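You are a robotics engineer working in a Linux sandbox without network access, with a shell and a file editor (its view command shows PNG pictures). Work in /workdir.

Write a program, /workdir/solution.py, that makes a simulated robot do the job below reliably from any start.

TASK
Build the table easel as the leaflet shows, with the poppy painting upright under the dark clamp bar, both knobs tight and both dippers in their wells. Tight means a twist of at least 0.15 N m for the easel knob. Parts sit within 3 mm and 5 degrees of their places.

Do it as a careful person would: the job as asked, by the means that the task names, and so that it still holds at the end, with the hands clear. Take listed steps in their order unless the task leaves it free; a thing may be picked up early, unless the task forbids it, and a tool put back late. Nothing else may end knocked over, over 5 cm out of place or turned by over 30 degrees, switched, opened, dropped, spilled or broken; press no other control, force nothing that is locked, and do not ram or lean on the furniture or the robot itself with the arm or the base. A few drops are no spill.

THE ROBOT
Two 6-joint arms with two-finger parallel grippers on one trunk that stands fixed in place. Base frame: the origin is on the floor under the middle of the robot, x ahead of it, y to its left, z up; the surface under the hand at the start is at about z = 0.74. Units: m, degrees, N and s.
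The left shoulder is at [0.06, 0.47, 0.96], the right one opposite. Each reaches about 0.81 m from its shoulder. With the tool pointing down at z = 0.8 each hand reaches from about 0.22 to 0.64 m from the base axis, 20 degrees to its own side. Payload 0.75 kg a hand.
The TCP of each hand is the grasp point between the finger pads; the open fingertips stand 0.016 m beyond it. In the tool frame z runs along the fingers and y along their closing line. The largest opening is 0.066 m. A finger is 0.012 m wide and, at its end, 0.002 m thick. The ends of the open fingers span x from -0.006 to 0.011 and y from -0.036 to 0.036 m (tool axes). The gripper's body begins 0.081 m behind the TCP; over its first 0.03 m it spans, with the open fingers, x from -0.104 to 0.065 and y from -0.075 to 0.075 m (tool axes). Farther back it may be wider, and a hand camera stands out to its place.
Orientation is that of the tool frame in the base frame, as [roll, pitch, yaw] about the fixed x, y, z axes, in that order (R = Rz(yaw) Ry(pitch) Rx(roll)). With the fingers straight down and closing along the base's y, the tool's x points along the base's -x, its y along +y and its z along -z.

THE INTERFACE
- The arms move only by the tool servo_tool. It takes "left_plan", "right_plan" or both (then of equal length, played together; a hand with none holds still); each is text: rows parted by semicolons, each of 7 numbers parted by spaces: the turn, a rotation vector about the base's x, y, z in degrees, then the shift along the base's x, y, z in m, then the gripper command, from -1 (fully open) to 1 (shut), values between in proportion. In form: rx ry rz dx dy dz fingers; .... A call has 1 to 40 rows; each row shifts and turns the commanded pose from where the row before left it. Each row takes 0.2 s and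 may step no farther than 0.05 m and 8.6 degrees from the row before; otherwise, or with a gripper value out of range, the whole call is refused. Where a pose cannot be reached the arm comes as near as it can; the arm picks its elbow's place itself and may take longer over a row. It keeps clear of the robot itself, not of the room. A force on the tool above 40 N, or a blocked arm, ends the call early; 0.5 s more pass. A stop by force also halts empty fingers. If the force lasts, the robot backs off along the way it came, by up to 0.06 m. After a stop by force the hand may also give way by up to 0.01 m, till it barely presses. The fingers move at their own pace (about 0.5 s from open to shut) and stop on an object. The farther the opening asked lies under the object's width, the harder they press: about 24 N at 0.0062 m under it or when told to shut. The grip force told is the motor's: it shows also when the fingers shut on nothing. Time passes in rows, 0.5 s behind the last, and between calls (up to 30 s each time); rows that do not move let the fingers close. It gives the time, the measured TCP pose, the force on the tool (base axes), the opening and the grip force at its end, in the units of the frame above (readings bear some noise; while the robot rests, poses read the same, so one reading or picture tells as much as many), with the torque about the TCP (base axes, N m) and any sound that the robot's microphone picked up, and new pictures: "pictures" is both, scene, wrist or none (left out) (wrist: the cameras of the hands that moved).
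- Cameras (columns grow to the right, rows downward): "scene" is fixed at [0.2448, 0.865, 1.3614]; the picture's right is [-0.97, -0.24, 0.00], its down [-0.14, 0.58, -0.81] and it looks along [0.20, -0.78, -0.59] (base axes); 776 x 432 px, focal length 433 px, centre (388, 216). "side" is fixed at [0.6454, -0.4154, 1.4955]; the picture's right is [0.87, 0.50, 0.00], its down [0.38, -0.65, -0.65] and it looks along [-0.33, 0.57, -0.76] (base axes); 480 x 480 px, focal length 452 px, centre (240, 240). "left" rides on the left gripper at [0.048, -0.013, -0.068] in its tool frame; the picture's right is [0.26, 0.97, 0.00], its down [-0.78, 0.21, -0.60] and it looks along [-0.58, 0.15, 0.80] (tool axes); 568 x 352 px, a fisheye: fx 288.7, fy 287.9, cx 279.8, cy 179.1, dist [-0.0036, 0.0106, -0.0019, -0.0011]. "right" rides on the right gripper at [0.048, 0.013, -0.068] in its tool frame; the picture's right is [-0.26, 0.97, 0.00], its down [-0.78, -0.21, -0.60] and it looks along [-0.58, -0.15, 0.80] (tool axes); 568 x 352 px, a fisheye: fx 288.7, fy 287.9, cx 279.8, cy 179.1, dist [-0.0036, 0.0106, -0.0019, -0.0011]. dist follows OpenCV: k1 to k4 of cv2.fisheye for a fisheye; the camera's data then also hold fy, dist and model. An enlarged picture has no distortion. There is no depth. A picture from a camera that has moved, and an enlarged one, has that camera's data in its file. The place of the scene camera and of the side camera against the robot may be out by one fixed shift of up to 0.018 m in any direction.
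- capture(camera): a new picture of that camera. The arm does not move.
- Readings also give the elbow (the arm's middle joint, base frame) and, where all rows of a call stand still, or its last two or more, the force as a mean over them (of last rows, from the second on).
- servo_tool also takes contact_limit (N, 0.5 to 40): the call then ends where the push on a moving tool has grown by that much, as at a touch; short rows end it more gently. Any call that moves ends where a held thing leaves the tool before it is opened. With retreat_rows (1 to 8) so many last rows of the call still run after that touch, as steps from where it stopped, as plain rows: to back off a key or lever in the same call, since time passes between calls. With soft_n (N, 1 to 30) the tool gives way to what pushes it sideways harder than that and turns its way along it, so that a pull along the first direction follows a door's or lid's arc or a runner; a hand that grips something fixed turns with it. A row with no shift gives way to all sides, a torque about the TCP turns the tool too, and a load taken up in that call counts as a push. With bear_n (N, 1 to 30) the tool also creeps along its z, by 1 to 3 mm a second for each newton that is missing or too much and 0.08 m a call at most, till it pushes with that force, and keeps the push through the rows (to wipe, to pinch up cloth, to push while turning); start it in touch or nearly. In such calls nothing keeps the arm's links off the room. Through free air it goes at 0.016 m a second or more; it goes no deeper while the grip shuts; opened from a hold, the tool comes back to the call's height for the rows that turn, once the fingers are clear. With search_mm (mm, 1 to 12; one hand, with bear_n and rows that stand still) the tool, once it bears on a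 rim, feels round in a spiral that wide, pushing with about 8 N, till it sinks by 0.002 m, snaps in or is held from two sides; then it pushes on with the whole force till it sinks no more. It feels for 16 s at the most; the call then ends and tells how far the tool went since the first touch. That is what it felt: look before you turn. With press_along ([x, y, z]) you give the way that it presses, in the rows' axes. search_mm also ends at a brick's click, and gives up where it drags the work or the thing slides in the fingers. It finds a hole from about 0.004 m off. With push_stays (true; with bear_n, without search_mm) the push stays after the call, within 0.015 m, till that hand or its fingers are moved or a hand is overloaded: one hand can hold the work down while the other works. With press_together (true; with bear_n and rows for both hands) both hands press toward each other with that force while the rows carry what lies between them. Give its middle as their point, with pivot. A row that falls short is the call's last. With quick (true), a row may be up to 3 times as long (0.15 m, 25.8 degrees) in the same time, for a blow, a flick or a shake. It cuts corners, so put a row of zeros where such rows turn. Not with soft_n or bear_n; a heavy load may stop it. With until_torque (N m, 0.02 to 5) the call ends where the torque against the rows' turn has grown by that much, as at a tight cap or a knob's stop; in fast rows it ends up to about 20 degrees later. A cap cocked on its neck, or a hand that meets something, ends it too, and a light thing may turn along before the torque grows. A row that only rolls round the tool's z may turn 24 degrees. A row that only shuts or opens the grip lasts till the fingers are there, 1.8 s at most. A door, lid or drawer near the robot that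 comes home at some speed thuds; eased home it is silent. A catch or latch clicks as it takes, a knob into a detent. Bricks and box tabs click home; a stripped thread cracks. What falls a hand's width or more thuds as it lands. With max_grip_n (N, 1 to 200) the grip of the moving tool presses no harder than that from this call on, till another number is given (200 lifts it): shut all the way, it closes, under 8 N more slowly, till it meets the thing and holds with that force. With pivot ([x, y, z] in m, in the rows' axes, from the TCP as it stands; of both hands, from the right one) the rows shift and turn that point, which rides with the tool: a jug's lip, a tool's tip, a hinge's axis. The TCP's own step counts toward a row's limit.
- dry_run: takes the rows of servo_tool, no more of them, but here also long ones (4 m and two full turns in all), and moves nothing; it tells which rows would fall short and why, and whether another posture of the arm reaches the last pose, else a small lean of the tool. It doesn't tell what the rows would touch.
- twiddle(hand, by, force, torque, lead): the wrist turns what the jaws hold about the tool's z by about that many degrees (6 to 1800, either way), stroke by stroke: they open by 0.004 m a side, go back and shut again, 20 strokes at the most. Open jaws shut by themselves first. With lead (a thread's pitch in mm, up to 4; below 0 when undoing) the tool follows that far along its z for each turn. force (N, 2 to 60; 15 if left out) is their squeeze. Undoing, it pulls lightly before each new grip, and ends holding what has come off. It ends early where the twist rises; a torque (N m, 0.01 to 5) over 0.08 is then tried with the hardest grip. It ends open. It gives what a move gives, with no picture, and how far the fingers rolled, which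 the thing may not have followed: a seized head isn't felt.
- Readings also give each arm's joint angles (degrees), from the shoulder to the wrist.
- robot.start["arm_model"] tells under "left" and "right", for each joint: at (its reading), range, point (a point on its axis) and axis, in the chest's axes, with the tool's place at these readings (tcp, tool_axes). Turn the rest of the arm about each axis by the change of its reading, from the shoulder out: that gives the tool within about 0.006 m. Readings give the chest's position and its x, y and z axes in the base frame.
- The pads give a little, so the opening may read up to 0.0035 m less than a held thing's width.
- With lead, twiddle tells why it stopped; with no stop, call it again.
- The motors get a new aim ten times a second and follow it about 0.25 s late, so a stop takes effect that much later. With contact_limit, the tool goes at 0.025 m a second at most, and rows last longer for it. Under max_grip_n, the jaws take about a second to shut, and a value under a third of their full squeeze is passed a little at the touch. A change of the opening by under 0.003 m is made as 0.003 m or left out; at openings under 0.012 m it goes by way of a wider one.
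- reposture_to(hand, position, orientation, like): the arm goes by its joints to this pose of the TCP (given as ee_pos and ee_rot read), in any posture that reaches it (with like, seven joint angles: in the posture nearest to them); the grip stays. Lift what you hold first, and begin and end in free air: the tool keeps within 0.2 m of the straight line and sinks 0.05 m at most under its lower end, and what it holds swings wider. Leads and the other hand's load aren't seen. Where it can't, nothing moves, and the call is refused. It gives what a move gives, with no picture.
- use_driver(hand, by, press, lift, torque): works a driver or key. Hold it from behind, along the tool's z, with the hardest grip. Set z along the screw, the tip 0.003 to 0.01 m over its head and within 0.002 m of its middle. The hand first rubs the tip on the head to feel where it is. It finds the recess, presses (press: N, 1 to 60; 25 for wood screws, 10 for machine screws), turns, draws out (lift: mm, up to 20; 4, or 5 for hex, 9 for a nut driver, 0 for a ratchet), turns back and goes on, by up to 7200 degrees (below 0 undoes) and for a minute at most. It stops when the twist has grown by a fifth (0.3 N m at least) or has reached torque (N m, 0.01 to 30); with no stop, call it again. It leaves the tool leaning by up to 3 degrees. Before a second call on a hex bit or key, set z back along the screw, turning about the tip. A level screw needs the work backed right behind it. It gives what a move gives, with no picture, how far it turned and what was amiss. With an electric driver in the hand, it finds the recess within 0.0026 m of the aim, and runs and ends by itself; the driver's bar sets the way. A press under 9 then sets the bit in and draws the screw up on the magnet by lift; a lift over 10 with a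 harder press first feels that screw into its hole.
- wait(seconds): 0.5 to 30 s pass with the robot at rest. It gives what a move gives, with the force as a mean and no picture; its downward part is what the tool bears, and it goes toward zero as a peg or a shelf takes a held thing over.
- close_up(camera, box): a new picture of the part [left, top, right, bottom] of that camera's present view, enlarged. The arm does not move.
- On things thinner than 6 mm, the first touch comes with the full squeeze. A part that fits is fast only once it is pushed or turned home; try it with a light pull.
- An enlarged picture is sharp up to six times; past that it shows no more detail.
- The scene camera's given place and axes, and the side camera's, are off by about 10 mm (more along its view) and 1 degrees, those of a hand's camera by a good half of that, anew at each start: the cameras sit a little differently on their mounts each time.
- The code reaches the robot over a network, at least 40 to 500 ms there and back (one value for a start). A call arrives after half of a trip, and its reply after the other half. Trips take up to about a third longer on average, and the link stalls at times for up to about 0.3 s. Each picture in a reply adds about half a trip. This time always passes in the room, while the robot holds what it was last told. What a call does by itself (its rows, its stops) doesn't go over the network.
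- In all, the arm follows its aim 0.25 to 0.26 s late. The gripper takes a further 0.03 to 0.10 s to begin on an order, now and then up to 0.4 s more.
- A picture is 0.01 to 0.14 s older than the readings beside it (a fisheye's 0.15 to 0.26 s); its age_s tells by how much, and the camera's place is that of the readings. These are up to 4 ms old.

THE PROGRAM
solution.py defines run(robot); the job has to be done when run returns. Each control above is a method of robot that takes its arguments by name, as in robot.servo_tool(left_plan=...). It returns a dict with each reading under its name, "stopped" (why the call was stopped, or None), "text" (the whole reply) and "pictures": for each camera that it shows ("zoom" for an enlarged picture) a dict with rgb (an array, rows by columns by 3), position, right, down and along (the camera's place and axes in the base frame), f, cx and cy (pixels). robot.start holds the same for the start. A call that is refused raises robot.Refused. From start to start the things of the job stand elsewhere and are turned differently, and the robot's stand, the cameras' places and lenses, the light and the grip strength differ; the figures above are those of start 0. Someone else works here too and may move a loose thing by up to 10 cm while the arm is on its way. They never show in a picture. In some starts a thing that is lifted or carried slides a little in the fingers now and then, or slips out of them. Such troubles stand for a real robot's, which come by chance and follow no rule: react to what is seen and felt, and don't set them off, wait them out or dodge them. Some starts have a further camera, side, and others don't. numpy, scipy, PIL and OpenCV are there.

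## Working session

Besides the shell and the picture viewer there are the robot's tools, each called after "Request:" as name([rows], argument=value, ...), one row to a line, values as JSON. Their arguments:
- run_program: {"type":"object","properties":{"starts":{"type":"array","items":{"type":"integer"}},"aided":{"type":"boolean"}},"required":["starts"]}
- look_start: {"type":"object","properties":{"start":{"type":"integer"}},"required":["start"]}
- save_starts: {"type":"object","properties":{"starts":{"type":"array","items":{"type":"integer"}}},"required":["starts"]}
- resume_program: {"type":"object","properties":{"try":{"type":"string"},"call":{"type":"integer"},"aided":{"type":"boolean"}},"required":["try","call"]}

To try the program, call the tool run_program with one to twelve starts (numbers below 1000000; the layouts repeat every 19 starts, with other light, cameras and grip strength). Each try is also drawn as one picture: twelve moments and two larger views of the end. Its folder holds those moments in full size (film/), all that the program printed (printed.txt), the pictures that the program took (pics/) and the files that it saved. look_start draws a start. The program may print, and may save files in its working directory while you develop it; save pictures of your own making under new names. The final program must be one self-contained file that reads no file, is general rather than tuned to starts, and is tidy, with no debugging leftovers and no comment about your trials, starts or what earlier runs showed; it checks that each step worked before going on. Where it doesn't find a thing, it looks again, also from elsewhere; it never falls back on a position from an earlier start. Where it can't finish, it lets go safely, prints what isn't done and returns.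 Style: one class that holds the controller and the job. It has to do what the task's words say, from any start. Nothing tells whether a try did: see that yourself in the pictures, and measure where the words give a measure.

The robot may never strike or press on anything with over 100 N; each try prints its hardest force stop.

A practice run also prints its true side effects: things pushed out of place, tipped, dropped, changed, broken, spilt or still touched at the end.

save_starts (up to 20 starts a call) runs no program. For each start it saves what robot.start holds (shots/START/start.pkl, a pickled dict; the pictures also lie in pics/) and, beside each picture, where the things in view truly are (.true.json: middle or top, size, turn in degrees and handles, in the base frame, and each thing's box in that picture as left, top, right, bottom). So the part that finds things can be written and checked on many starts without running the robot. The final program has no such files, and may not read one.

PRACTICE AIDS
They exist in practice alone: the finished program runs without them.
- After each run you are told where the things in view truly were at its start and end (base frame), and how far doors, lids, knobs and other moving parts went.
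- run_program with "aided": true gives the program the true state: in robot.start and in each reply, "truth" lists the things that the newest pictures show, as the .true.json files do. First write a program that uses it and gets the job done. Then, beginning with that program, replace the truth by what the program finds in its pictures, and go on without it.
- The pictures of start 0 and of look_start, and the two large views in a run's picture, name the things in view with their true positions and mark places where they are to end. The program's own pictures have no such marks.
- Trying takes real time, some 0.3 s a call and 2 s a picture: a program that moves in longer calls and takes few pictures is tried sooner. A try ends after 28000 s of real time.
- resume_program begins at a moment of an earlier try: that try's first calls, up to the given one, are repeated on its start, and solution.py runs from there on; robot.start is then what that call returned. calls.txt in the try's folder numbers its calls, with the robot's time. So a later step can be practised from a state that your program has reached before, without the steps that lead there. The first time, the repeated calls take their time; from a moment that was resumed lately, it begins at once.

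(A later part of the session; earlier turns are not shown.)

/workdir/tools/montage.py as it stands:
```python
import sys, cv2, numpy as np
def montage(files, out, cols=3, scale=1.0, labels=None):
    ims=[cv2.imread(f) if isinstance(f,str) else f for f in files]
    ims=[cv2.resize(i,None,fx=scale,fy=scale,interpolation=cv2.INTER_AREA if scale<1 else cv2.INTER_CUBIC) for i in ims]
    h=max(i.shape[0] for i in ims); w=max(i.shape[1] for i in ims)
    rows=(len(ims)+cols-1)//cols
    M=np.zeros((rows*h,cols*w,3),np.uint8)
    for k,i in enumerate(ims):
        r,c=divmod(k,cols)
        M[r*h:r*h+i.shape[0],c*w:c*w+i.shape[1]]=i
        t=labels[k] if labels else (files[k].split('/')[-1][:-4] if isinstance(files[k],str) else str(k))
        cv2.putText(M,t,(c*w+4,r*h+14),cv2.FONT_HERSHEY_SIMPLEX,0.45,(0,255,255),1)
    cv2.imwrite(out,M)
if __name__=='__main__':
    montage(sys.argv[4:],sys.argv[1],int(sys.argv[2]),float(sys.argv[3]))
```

View /workdir/view/a.png

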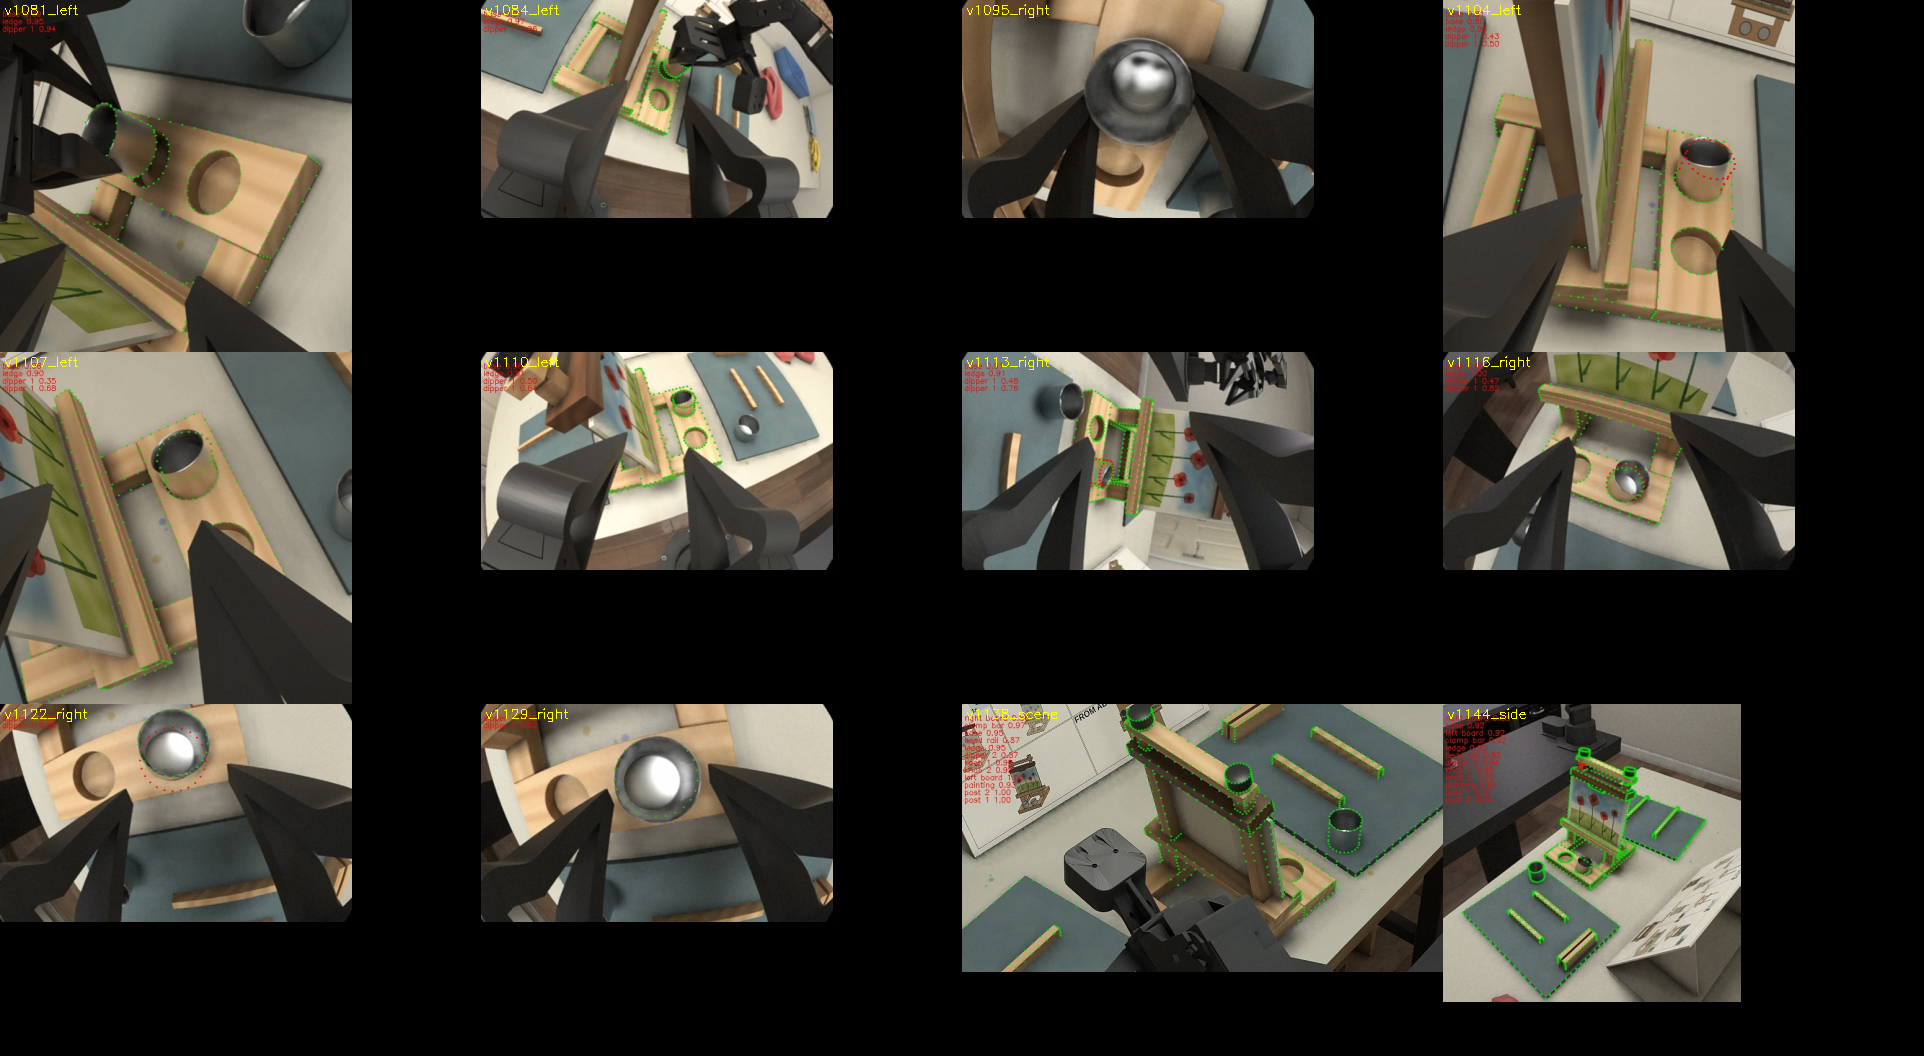

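```bash
cd /workdir && ls runs/044_start63/pics | wc -l; ls runs/044_start63/pics | tail -3; python3 - <<'EOF'
import cv2,numpy as np
R='runs/044_start63/'
out=[]
for f,(x,y,r) in (('v1104_left.jpg',(422,275,85)),('v1107_left.jpg',(297,182,85)),('v1116_right.jpg',(303,208,60)),('v1144_side.jpg',(228,260,30))):
    im=cv2.imread(R+f); c=im[max(y-r,0):y+r,max(x-r,0):x+r]; out.append(cv2.resize(c,(400,400),interpolation=cv2.INTER_CUBIC))
cv2.imwrite('view/a.png',np.hstack(out))
EOF
grep -n "WELL" src/20_shapes.py; grep -h -B7 'dipper . caught' runs/033*/printed.txt runs/044_start70/printed.txt | grep 'slid\|came\|etback' | cut -c1-100
```

```text
602
986_left.png
990_zoom.json
990_zoom.png
8:WELLS = shift([-35, 35], -74.2, 10)
90:    for side, well in zip((-1, 1), WELLS):
[1143]       slid 9 [ 0.4 -0.3 -0.4  1.3  0.9  1.9] [1.9, 1.1, 1.9]
[1144]       slid -1 [ 1.  -0.4 -0.4  2.5  2.9  9.2] [-6.1, -7.3, 11.5]
[1147]       slid 2 [ 0.8 -0.3 -0.2  2.1  2.3  5.7] [0.6, -1.8, 6.8]
[1148]       slid -1 [ 0.7 -0.3 -0.1  2.2  2.6  9.1] [-5.2, -6.7, 9.4]
[1149]       slid 30 [ 0.2 -0.1  0.   0.2  0.4 -2.7] [4.1, 3.9, -2.1]
Setback: the dipper 2 caught on its way down
[1014]       slid 9 [-0.3 -0.2 -0.2  2.1 -0.9  2.4] [-0.4, -1.3, 1.8]
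[1015]       slid -1 [ 0.2 -0.8 -0.4  1.9 -0.1  8.3] [0.8, -2.9, 11.2]
[1018]       slid 3 [-0.1 -0.5 -0.4  1.1 -0.3  6.1] [-12.2, -14.5, 7.2]
[1019]       slid -0 [-0.1 -0.4 -0.2  1.2 -0.5  9. ] [-7.1, -9.7, 9.0]
[1020]       slid 30 [ 0.4  0.5 -0.3 -0.3  2.9 -7.1] [1.0, 0.0, -4.5]
Setback: the dipper 2 caught on its way down
[1105]       slid 9 [-0.4 -0.4  0.   1.7 -1.1  2. ] [-0.9, -1.6, 4.4]
[1106]       slid -1 [-0.5 -0.5  0.1  1.5 -1.4 10.6] [-8.5, -11.6, 14.6]
[1109]       slid 3 [-0.5 -0.6  0.   2.4 -2.2  5.9] [-8.0, -7.3, 7.8]
[1110]       slid -0 [-0.4 -0.7 -0.   2.5 -1.4  8.3] [0.1, -3.4, 15.1]
[1111]       slid 30 [-0.1 -0.2  0.1  1.4 -0.3 -3.5] [-1.1, -0.7, -3.9]
Setback: the dipper 1 caught on its way down
[1120]       slid 9 [0.6 0.1 0.2 1.5 1.  3.4] [-3.4, -3.9, 1.8]
[1121]       slid -1 [ 0.9 -0.2  0.2  1.1  1.9 10.7] [-8.6, -12.5, 16.8]
[1124]       slid 4 [0.6 0.  0.1 0.7 1.8 6.2] [-8.8, -12.6, 7.7]
[1125]       slid 1 [ 0.7 -0.1  0.1  1.   1.9  8.8] [-4.3, -7.6, 17.3]
[1126]       slid 30 [-0.3  0.3 -0.2  0.3 -0.6 -5.8] [-0.7, -0.8, -3.5]
Setback: the dipper 1 caught on its way down
[1162]       slid 9 [ 0.3 -0.1  0.1  1.2  0.3  1.5] [-4.7, -4.5, 3.9]
[1163]       slid -1 [ 0.7 -0.4  0.   2.2  3.4 12. ] [-6.1, -10.1, 14.7]
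[1166]       slid 6 [ 0.3 -0.3 -0.3  1.1  2.5  5.2] [2.5, 2.7, -0.3]
[1167]       slid 2 [ 0.8 -0.2 -0.2  1.5  2.7  8.8] [-2.3, -3.0, 16.0]
[1168]       slid 30 [-0.1  0.1  0.2 -0.2 -0.8 -5.8] [2.5, 3.5, -4.4]
Setback: the dipper 1 caught on its way down
[1221]       slid 9 [ 0.1 -0.  -0.1  1.9  1.1  2.1] [-9.0, -9.7, 4.0]
[1222]       slid -1 [ 0.9  0.2  0.1  1.2  2.5 11. ] [-2.7, -9.0, 17.9]
[1225]       slid 4 [0.8 0.1 0.  1.1 2.6 6.1] [-3.6, -7.4, 13.4]
[1226]       slid 1 [0.8 0.1 0.1 1.1 2.5 9. ] [-4.0, -7.4, 14.7]
[1227]       slid 30 [-0.1  0.3 -0.  -1.1 -0.  -7.3] [5.6, 5.1, -4.0]
Setback: the dipper 1 caught on its way down
[1159]       slid 9 [ 0.3 -0.6 -0.1  2.   1.7  3. ] [-6.3, -5.5, 4.4]
[1160]       slid -1 [ 0.3 -0.4  0.5  0.7  1.5  9.2] [-7.0, -4.3, 15.9]
[1163]       slid 3 [ 0.5 -0.5  0.1  0.7  1.3  6.2] [-11.2, -11.4, 9.3]
[1164]       slid 0 [ 0.4 -0.6  0.2  1.1  1.4  8.9] [-10.5, -9.0, 13.5]
[1165]       slid 30 [-0.2  0.4  0.1 -0.9 -0.1 -6.1] [-1.0, 0.7, -4.6]
Setback: the dipper 2 caught on its way down
[1057]       slid 9 [ 0.3 -0.3  0.3  1.1  1.2  3.4] [-5.8, -5.7, 6.7]
[1058]       slid -1 [ 0.7 -0.3  0.1  1.5  0.4  9.8] [-7.0, -8.1, 17.9]
[1061]       slid 3 [ 0.3 -0.5  0.2  1.6  0.5  6.1] [-12.0, -13.7, 10.4]
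[1062]       slid 0 [ 0.5 -0.7  0.4  2.5  1.2  9. ] [-10.1, -11.3, 12.0]
[1063]       slid 30 [-0.   0.   0.3 -0.7  0.5 -4.7] [-0.8, -1.0, -3.9]
Setback: the dipper 2 caught on its way down
```

View /workdir/view/a.png

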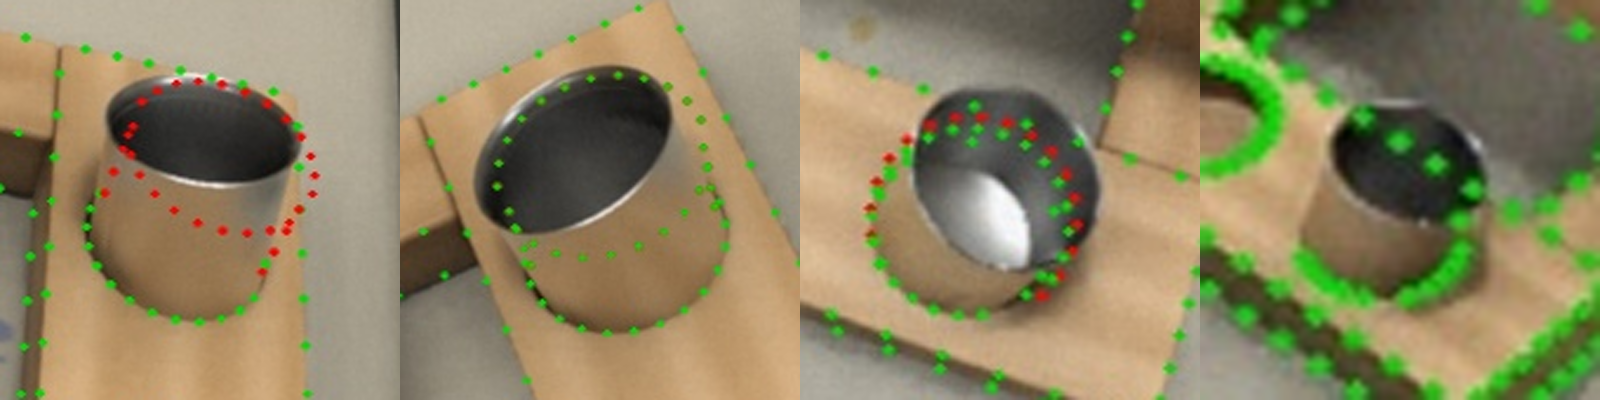

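```bash
cd /workdir && R=runs/044_start65; grep 'things' $R/printed.txt; ls $R/v00[5-9]* $R/v01* | sed 's/.*\///' | tr '\n' ' '; python3 tools/montage.py view/a.png 3 0.8 $R/v0056* $R/v0059* $R/v0094* $R/v0097* $R/v0163* $R/v0167* 2>&1 | tail -1
```

```text
[52] things base 478 40 773 -89 | left board 420 344 752 -91 | right board 414 -217 759 -90 | painting 549 -217 824 -90 | ledge 372 -217 774 -90 | clamp bar 450 -217 770 -90 | post 1 412 434 771 -1 | post 2 411 384 772 -1 | head rail 419 324 771 179 | dipper 1 294 -113 767 -164 | dipper 2 307 -206 766 116 | knob 1 528 253 758 -95 | knob 2 434 171 747 95 LOST set()
v0051_right.jpg v0056_left.jpg v0058_scene.jpg v0066_scene.jpg v0068_scene.jpg v0070_scene.jpg v0072_side.jpg v0074_side.jpg v0076_side.jpg v0079_left.jpg v0082_left.jpg v0086_right.jpg v0089_right.jpg v0094_left.jpg v0098_left.jpg v0106_scene.jpg v0108_scene.jpg v0110_scene.jpg v0112_side.jpg v0114_side.jpg v0116_side.jpg v0120_left.jpg v0126_left.jpg v0135_scene.jpg v0137_scene.jpg v0139_scene.jpg v0141_side.jpg v0143_side.jpg v0145_side.jpg v0148_left.jpg v0151_left.jpg v0155_right.jpg v0158_right.jpg v0163_left.jpg v0167_left.jpg 
```

```bash
cd /workdir && ls && wc -l src/*.py && ls runs | tail -20 && cat tools/build.sh tools/brief.sh tools/devsol.py
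```

```text
dev
old
pics
runs
shots
solution.py
src
src_bak_041
start0
tools
view
   167 src/10_geometry.py
   178 src/20_shapes.py
   207 src/30_vision.py
    69 src/35_parts.py
    53 src/40_head.py
   181 src/50_belief.py
    62 src/55_looking.py
   138 src/57_finding.py
   186 src/60_motion.py
   228 src/65_planning.py
   113 src/67_survey.py
   177 src/70_handling.py
   219 src/80_fitting.py
   163 src/90_job.py
  2141 total
037_start54
038_start54
039_start54
040_start50
041_start50
042_start50
043_start44
044_start57
044_start58
044_start59
044_start60
044_start62
044_start63
044_start65
044_start68
044_start70
044_start72
044_start73
044_start74
045_start62
#!/bin/bash
cat /workdir/src/[0-9]*.py > /workdir/dev/easel.py
#!/bin/bash
# brief.sh RUN start... : condensed log
r=$1; shift
for k in "$@"; do echo "--- $k"; grep -E "${P:-STEP|pick|lowered|seated|etback|!!|handover|set down|search|strokes|Error|DONE|refit|site|no travel|refused}" $(ls /workdir/runs/${r}_start$k/{log,printed}.txt 2>/dev/null | head -1) | sed -E "s/'//g; s/ +/ /g; s/\(the readings.*//" | cut -c1-${W:-150} | uniq | head -n ${N:-60}; done
import sys; sys.path.insert(0,'/workdir/dev')
from logged import *
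def run(robot):
    Logged(robot).go()
```

```bash
cd /workdir && cat src/70_handling.py src/80_fitting.py
```

```text
    # ------------------------------------------------------------ handling

    def in_hand(self, name, doubt):
        """A doubt in the frame of the hand that holds a thing, as a doubt of the thing."""
        A = adjoint(inverse(self.frames[name].T))
        return A @ doubt @ A.T

    def check_hold(self, hand):
        arm = self.arms[hand]
        if arm.load and arm.opening < max(arm.width - 8, 1):
            name, arm.load = arm.load, None
            self.add(name, 'table', shift(z=-TABLE_HEIGHT), SHOVED)
            self.lost.add(name)
            require(False, f'the {name} slipped out of the fingers')

    def mark_load(self, hand, view):
        """Notes where the load's edges show in the hand's own camera."""
        arm = self.arms[hand]
        line, arm.marks = self.outline_in(view, arm.load), None
        if len(line.uv):
            offset, strength = edges_across(view.tones, line, 4)
            line.uv += offset[:, :1] * line.normal
            line.slopes = line.slopes @ adjoint(inverse(self.frames[arm.load].T))
            sharp = strength[:, 0] > .4
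            arm.marks = Record(**{key: value[sharp] for key, value in vars(line).items()}) if sharp.sum() > 15 else None

    def track_load(self, hand, view, slack):
        """Finds the marked edges again and moves the load with them. Tells whether they were found."""
        arm, root = self.arms[hand], np.linalg.cholesky(SLIDE)
        offset, strength = edges_across(view.tones, arm.marks, 30)
        tries = np.r_[np.zeros((1, 6)), self.random.normal(size=(40, 6))]
        slide, rest, fits = pull_onto_edges(arm.marks.slopes @ root, arm.marks.scale, offset, strength, tries[0], tries, np.geomspace(1.2, .2, 9))
        still = (strength * np.exp(-.5 * (offset / np.maximum(.2 * arm.marks.scale, .8)[:, None]) ** 2)).max(1) > .2
        moved = fits.sum() > 1.05 * still.sum() + 2
        if (fits if moved else still).mean() < (.7 if moved else .5):
            return False
        self.loosen(arm.load, self.in_hand(arm.load, root @ rest @ root.T * (2 if moved else slack ** 2)))
        if moved:
            self.frames[arm.load].T = twist(root @ slide) @ self.frames[arm.load].T
            self.mark_load(hand, view)
        return True

    def measure_load(self, hand, view):
        name = self.arms[hand].load
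        self.arms[hand].marks = None
        if self.sight(hand, name, self.in_hand(name, spread([4, 20, 4], [10, 1, 10], GRIP_POINT)), view=view):
            self.mark_load(hand, view)

    def check_load(self, hand, slack=.7):
        """Looks whether the load has slid in the fingers, and if so how far."""
        arm = self.arms[hand]
        if arm.skewed:
            return self.close_on(arm.skewed)
        view = self.snap(hand)
        tracked = arm.marks and self.track_load(hand, view, slack)
        if not tracked:
            self.loosen(arm.load, self.in_hand(arm.load, SLIDE * slack ** 2))
        if not tracked or self.blur(arm.load, hand) > 8:
            self.measure_load(hand, view)

    def close_on(self, plan, lightly=False):
        """Shuts the fingers. They centre the thing and square it as far as it gives way; along the pads it stays where it was."""
        hand, name, arm, skew = plan.hand, plan.name, self.arms[plan.hand], abs(plan.skew)
        off = untwist(self.relative(name, hand) @ plan.grip) * [0, 1, 0, 1, 0, 1]
        self.set_fingers(hand, plan.width - .8 if lightly else 0)
        view = self.snap(hand)
        arm.skewed = plan if lightly or skew and arm.opening > plan.width + 1 else None
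        if not max(plan.width - 5, 1) < arm.opening < plan.width + 5 + skew / 3:
            self.set_fingers(hand, plan.width + GAP + skew / 3)
            self.back_off(hand)
            self.lost.update([] if self.frames[name].parent in HANDS else [name])
            require(False, f'the fingers missed the {name}')
        arm.load, arm.width = name, plan.width
        left = np.sign(plan.skew) * np.clip(np.arctan2(arm.opening - plan.width + 1, 16) / DEG, 0, skew)
        self.add(name, hand, twist(off) @ inverse(plan.grip @ skewed(left)), np.zeros((6, 6)))
        self.loosen(name, self.in_hand(name, spread([1.5 + min(skew / 4, 3), 2, 1.5 + skew / 8], [1.5, .5, 1.5], GRIP_POINT)))
        self.measure_load(hand, view)

    def release(self, hand):
        arm = self.arms[hand]
        arm.load = None
        self.set_fingers(hand, arm.width + GAP)

    def back_off(self, hand):
        self.glide(hand, self.place(hand) @ shift(z=-BACK_OFF), 6)

    def approach(self, hand, name, tool, opening):
        """Brings the open fingers round a thing and makes sure on the way that it still is where it was seen."""
        planned, built_in = self.place(name), name in self.things('base')
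        self.tried[name, hand].append(tails(planned @ tool))
        require(self.room(hand, self.joints(hand)[None])[0] > 25 or self.park(hand), f'the {hand} hand could not get clear')
        self.set_fingers(hand, opening)
        self.move_to(hand, planned @ tool @ shift(z=-BACK_OFF))
        for back, tolerance in ((20, [1, 1, 1, 2, 1.5, 4]), (0, [.8, .8, .8, 1.5, 1, 1.5])):
            self.loosen(name, spread([.2, .2, .5], [1, 1, .3]))
            if not self.sight(hand, name, *((SHOVED, 'base') if built_in else (spread([3, 3, 5], [8, 8, 3]),))):
                self.lost.update([] if self.frames[name].parent in HANDS else [name])
                self.glide(hand, planned @ tool @ shift(z=-BACK_OFF))
                require(False, f'the {name} is not where it was seen')
            if back and np.linalg.norm(((self.place(name) - planned) @ tool)[:3, 3]) > 10:
                self.move_to(hand, self.place(name) @ tool @ shift(z=-BACK_OFF))
            goal = self.place(name) @ tool @ shift(z=-back)
            if not self.settle(hand, hand, goal, tolerance, 5) and np.abs(step_between(goal, self.place(hand))).max() > 6:
                self.back_off(hand)
                require(False, f'the fingers could not get round the {name}')

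    def grasp(self, plan):
        """A skewed grip is light till the thing has been raised, since it would jam the thing in its holder."""
        self.approach(plan.hand, plan.name, plan.grip @ skewed(plan.skew), plan.width + GAP + abs(plan.skew) / 3)
        self.close_on(plan, lightly=plan.skew != 0)

    def pick_up(self, plan):
        self.park(OTHER[plan.hand])
        self.grasp(plan)
        self.lift(plan.hand)

    def lift(self, hand):
        """Raises the load, and raises it further while that frees it from what is round it."""
        for rise in (LIFT, 18, 18):
            tools = shift(z=[0, rise]) @ self.place(hand)
            here, there = self.room(hand, self.postures(hand, tools)[0])
            if rise < LIFT and not self.arms[hand].skewed and (here > 26 or there < here + 3):
                break
            self.glide(hand, tools[1], 4)
            self.check_load(hand)

    def hand_over(self, giver, plan):
        self.park(plan.hand)
        self.move_to(giver, plan.place @ self.relative(giver, plan.name))
        self.check_load(giver)
        self.grasp(plan)
        self.release(giver)
        self.back_off(giver)
        self.park(giver)
        self.check_load(plan.hand)

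    def set_down(self, hand, place):
        """Stands the load on the table or a board."""
        name = self.arms[hand].load
        self.park(OTHER[hand])
        self.move_to(hand, shift(z=LIFT) @ place @ self.relative(hand, name))
        self.check_load(hand)
        self.settle(hand, name, shift(z=12) @ place, [1, 1, 1, 2, 2, 3])
        self.glide(hand, shift(z=-4) @ place @ self.relative(hand, name), 3, touching=True)
        self.add(name, 'table', inverse(self.place('table')) @ place, spread(.5, 3) if name != 'base' else spread([.1, .1, 2], [3, 3, .2]))
        self.release(hand)
        self.back_off(hand)
        if not self.sight(hand, name, SHOVED):
            self.lost.add(name)
            require(False, f'the {name} does not stand where it was put')

    def bring(self, kind, seat):
        """Fetches a part, unless a hand has it already, and changes the grip till it can seat the part."""
        for _ in range(5):
            target = self.place('base') @ seat
            if not self.named(kind, HANDS):
                require(self.named(kind, ['table']), f'the {kind} was not found')
                plan = self.plan_fetch(self.named(kind, ['table']), target)
                require(plan, f'no grip can bring the {kind} to its place')
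                self.pick_up(plan)
            name = self.named(kind, HANDS)[0]
            hand = self.frames[name].parent
            grip, width = self.relative(hand, name), self.arms[hand].width
            merit = self.rate_seating(hand, name, target, grip[None], np.array([width]))
            if merit.max() > -np.inf:
                self.relabel(name, inverse(PARTS[kind].twins[np.argmax(merit)]))
                return hand, name
            puts = {either: self.rate_grips(either, name, target) for either in HANDS}
            passing = self.plan_passing(hand, name, grip, width, puts)
            if passing:
                self.hand_over(hand, passing)
            else:
                relay = self.plan_relay(hand, name, grip, width, puts)
                require(relay, f'the grip on the {name} cannot be changed for one that seats it')
                self.set_down(hand, relay.place)
        require(False, f'the {kind} never came into a grip that seats it')

    # ------------------------------------------------------------ fitting a part

    def nudge_easel(self):
        """Allows for what a touch may have done to the easel."""
        self.loosen('base', NUDGED)
        self.loosen('mast', MAST_PLAY / 2)

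    def inspect(self, hand, name, spot, doubt, across=None, avoid=None, reach=130):
        """Looks with a free hand at a part and at the easel round a spot. Tells whether both were made out."""
        around = {other: self.edge_points(other, spot, reach) for other in self.things('base') if other != name}
        around = sorted((other for other in around if len(around[other]) > 10), key=lambda other: -len(around[other]))[:3] or ['base']
        groups = [self.edge_points(name, spot, reach), *(self.edge_points(other, spot, reach) for other in around)]
        if not self.go_look(hand, [np.concatenate(groups[1:]), groups[0]], across=across, avoid=avoid):
            return False
        view = self.snap(hand, np.concatenate(groups))
        return bool(view and self.sight_easel(view, around) and self.follow_up(view, name, doubt))

    def sight_easel(self, view, names):
        """Aligns parts of the easel; if none fits, the easel is sought farther off."""
        names = sorted(names, key=lambda name: -len(self.outline_in(view, name).uv))
        found = self.follow_up(view, names[0], SHOVED, 'base')
        return any([found] + [(self.align(view, name) or 0) >= FITS for name in names[1:]])

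    def crosswise(self, hand):
        return unit(self.place(hand + ' camera')[:3, 2] * [1, 1, 0])

    def over_seat(self, name, seat, height):
        return self.place(HOSTS[self.frames[name].kind]) @ seat @ shift(z=height)

    def error_at(self, name, seat):
        """How far a part is from a seat, in the seat's axes."""
        return untwist(inverse(self.over_seat(name, seat, 0)) @ self.place(name))

    def slide(self, hand, name, seat, height, pace=3.):
        """Moves the load along its seat's axis."""
        self.glide(hand, self.over_seat(name, seat, height) @ self.relative(hand, name), pace, touching=True)

    def line_up(self, hand, name, seat):
        """Brings the load over its seat and measures, from several sides, how the two lie to each other."""
        kind, watcher = self.frames[name].kind, OTHER[hand]
        entry = PARTS[kind].entry
        for _ in range(2):
            hover = self.over_seat(name, seat, entry + HOVER) @ self.relative(hand, name)
            if np.linalg.norm(step_between(self.place(hand), hover)) > 12:
                self.move_to(hand, hover)
            self.check_load(hand)
        tools = self.over_seat(name, seat, np.linspace(entry + HOVER, 0, 4)) @ self.relative(hand, name)
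        avoid = self.swept(hand, np.r_[tools, tools[-1:] @ shift(z=-BACK_OFF)])
        spot, seen = self.over_seat(name, seat, entry)[:3, 3], 0
        for look in range(6):
            seen += self.inspect(watcher, name, spot, self.in_hand(name, spread([4, 8, 4], [5, 2, 5], GRIP_POINT)),
                                 self.crosswise(watcher) if look else None, avoid)
            if seen >= 2 and np.diag(self.doubt(name, HOSTS[kind]))[3:5].max() < 1.2 ** 2:
                break
        require(seen, f'the {name} and its place could not be seen together')

    def come_down(self, hand, name, seat):
        """Brings the load to just over its entry. All the last steps go down, so that no joint has to turn back."""
        entry = PARTS[self.frames[name].kind].entry
        self.settle(hand, name, self.over_seat(name, seat, entry + HOVER), [1.5, 1.5, 1.5, 3, 3, 5], 3)
        self.check_load(hand, .3)
        for attempt in range(5):
            for height in entry + np.array([14, 10, 6.5, 3.5]):
                self.glide(hand, self.over_seat(name, seat, height) @ self.relative(hand, name), 3)
            if np.all(np.abs(self.error_at(name, seat @ shift(z=height))) < np.multiply([.8, .8, .5, .8, .8, 3], 1 + attempt / 4)):
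                return
        require(False, f'the {name} could not be lined up')

    def lower(self, hand, name, seat):
        """Lowers the load along its seat's axis. If it catches before it is well in, it is raised again."""
        part, rest = PARTS[self.frames[name].kind], self.rest_height(name)
        self.come_down(hand, name, seat)
        heights = [height for height in part.entry - np.r_[3, 10, 19, 28, 38, 60:300:35] if height > rest + 3] + [rest - 1]
        for k, height in enumerate(heights):
            self.slide(hand, name, seat, height)
            if k in (1, 4) or height == heights[-1]:
                self.check_load(hand, .5)
            error = self.error_at(name, seat @ shift(z=height))
            if error[5] > 8 or np.abs(error[:2]).max() > 5:
                break
        if height == heights[-1] or self.error_at(name, seat)[5] < part.engaged:
            self.press_home(hand, name, seat)
        if self.error_at(name, seat)[5] > part.engaged or self.frames[name].kind == 'knob' and not self.on_stud(hand, name, seat):
            self.slide(hand, name, seat, part.entry + HOVER, 4)
            require(False, f'the {name} caught on its way down')

    def rest_height(self, name):
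        """The height over its seat down to which a part goes without being turned."""
        return THREAD_RISE * max(1 - self.turned.get(name, 0) / THREAD_TURN, 0) if self.frames[name].kind == 'knob' else 0.

    def press_home(self, hand, name, seat):
        rest = self.rest_height(name)
        for press in PARTS[self.frames[name].kind].presses:
            height = self.error_at(name, seat)[5]
            if press == 3 or height > rest + press / 3:
                self.slide(hand, name, seat, max(rest, height - 3) - press, 2)

    def seat_part(self, name, seat, rise=0.):
        """Enters a part as one of the easel, free only in the ways that its seat leaves it."""
        kind = self.frames[name].kind
        self.add(name, 'base' if kind == 'dipper' else 'mast', seat @ shift(z=rise),
                 spread(.25 if kind == 'post' else [.7, .5, .5], [3 if kind == 'painting' else .4, .5, 2]))
        self.lost.discard(name)

    def let_go(self, hand, name, seat):
        """Leaves a part in its seat. It may stay as high as it was, or slide down."""
        self.glide(hand, self.place(hand), touching=True)
        rise = max(self.error_at(name, seat)[5], 0) / 2
        self.seat_part(name, seat, rise)
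        self.loosen(name, spread(0, rise * Z))
        self.release(hand)

    def withdraw(self, hand):
        self.back_off(hand)
        self.nudge_easel()
        self.park(hand)

    def insert(self, hand, name, seat):
        self.turned.pop(name, None)
        self.park(OTHER[hand])
        self.line_up(hand, name, seat)
        self.lower(hand, name, seat)
        (self.start_knob if self.frames[name].kind == 'knob' else self.let_go)(hand, name, seat)
        self.withdraw(hand)

    def check_seated(self, name, seat):
        """Measures a part that was let go, and tells whether it sits in its seat."""
        spot, seen = self.solids(name).mean((0, 1)), 0
        near, far = sorted(HANDS, key=lambda hand: np.linalg.norm(self.place(hand + ' camera')[:3, 3] - spot))
        for look, hand in enumerate((near, near, near, far, far)):
            seen += self.inspect(hand, name, spot, spread([3, 3, 2], [3, 3, 8]), self.crosswise(hand) if look else None, reach=170)
            off = untwist(inverse(seat) @ self.frames[name].T)
            off = np.abs(off) * [1, 1, len(PARTS[self.frames[name].kind].twins) < 6, 1, 1, off[5] > 0]
            if seen and np.all(off + np.sqrt(np.diag(self.doubt(name, self.frames[name].parent))) < TOLERANCE - .5):
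                break
        self.lost.update([] if seen else [name])
        require(seen, f'the {name} could not be seen in its place')
        return np.all(off < TOLERANCE - .2)

    def refit(self, name, seat):
        """Takes hold again of a part that doesn't sit right. It is pressed home, or lifted out if it is beside its seat."""
        plan = self.plan_fetch([name], self.place('base') @ seat)
        require(plan, f'the {name} does not sit right and cannot be reached')
        self.park(OTHER[plan.hand])
        beside = np.abs(self.error_at(name, seat)[3:5]).max() > 2.5
        self.grasp(plan)
        if beside and self.frames[name].kind in ('painting', 'dipper'):
            self.slide(plan.hand, name, seat, PARTS[self.frames[name].kind].entry + HOVER)
        else:
            self.press_home(plan.hand, name, seat)
            self.let_go(plan.hand, name, seat)
            self.withdraw(plan.hand)

    # ------------------------------------------------------------ the knobs

    def swing(self, hand, seat, grip, start, end, press=-5.):
        """Turns the tool about the stud, from one angle to another. Unless it presses, it first rises clear of the head rail."""
        angles = np.linspace(start, end, int(abs(end - start) / 7) + 2)
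        path = self.postures(hand, self.place('mast') @ seat @ shift(z=-press) @ turn(Z, angles) @ grip)[0]
        return self.follow(hand, path if press > 0 else [self.joints(hand), path[0], *path], touching=press > 0)

    def on_stud(self, hand, name, seat):
        """Looks from the side whether the held knob has gone over the stud's tip, down to the thread."""
        self.nudge_easel()
        self.inspect(OTHER[hand], name, self.place(name)[:3, 3], self.in_hand(name, SLIDE), Z)
        return np.all(np.abs(self.error_at(name, seat @ shift(z=THREAD_RISE))[3:]) < [2.5, 2.5, 2])

    def start_knob(self, hand, name, seat):
        """Gives the knob its first turn, pressed onto the stud, and lets it go."""
        self.park(OTHER[hand])
        grip = self.relative(hand, name)
        stroke = max(self.strokes(hand, name, self.place('mast') @ seat @ THREAD_START, grip[None])[0, 0], FIRST_STROKE)
        self.swing(hand, seat @ shift(z=THREAD_RISE), grip, 0, -stroke, 3)
        self.turned[name] = stroke
        self.seat_part(name, seat, self.rest_height(name))
        self.release(hand)
        self.swing(hand, self.frames[name].T, grip, -stroke, 0)

    def regrip_knob(self, hand, name, grip, angle):
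        """Turns the open fingers back to the start of the stroke and shuts them on the knob."""
        arm = self.arms[hand]
        self.swing(hand, self.frames[name].T, grip, angle, 0)
        self.loosen('base', NUDGED / 4)
        self.follow_up(self.snap(hand), name, SHOVED / 3, 'base')
        self.settle(hand, hand, self.place(name) @ grip, [1.5, 1.5, 3, 1.2, 1.2, 1.5], 4)
        self.set_fingers(hand, 0)
        return arm.opening > arm.width - 3

    def tighten(self, name, seat):
        """Screws a knob down stroke by stroke. Near the end of the thread it goes in small steps and feels the twist."""
        self.seat_part(name, seat, self.rest_height(name))
        plan = self.plan_strokes(name, self.place('mast') @ seat)
        require(plan, f'no hand can turn the {name}')
        hand, angle, free, firm, limit = plan.hand, plan.middle, [.1], [], self.turned[name] + 1.5 * THREAD_TURN
        self.park(OTHER[hand])
        self.arms[hand].width = PARTS['knob'].widths[0]
        self.approach(hand, name, turn(Z, angle) @ plan.grip, self.arms[hand].width + GAP)
        while len(firm) < 2 and self.turned[name] < limit:
            held, angle, felt = self.regrip_knob(hand, name, plan.grip, angle), 0, []
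            while held and angle > -plan.stroke and len(firm) < 2 and sum(twist > TIGHT / 2 for twist in felt) < 5:
                step = min(max(THREAD_TURN - 150 - self.turned[name], 8), plan.stroke + angle)
                self.swing(hand, self.frames[name].T, plan.grip, angle, angle - step, 1)
                angle, self.turned[name] = angle - step, self.turned[name] + step
                total = self.place('mast')[:3, :3] @ seat[:3, 2] @ self.reply[hand + '_ft_torque']
                felt.append(total - np.median(free))
                if step > 8:
                    free.append(total)
                elif felt[-1] > TIGHT:
                    firm.append(felt[-1])
            self.trace(name, felt, free)
            self.seat_part(name, seat, self.rest_height(name))
            self.release(hand)
            if not held:
                break
        else:
            self.swing(hand, self.frames[name].T, plan.grip, angle, plan.middle)
        self.withdraw(hand)
        require(len(firm) >= 2, f'the {name} did not get tight')
```

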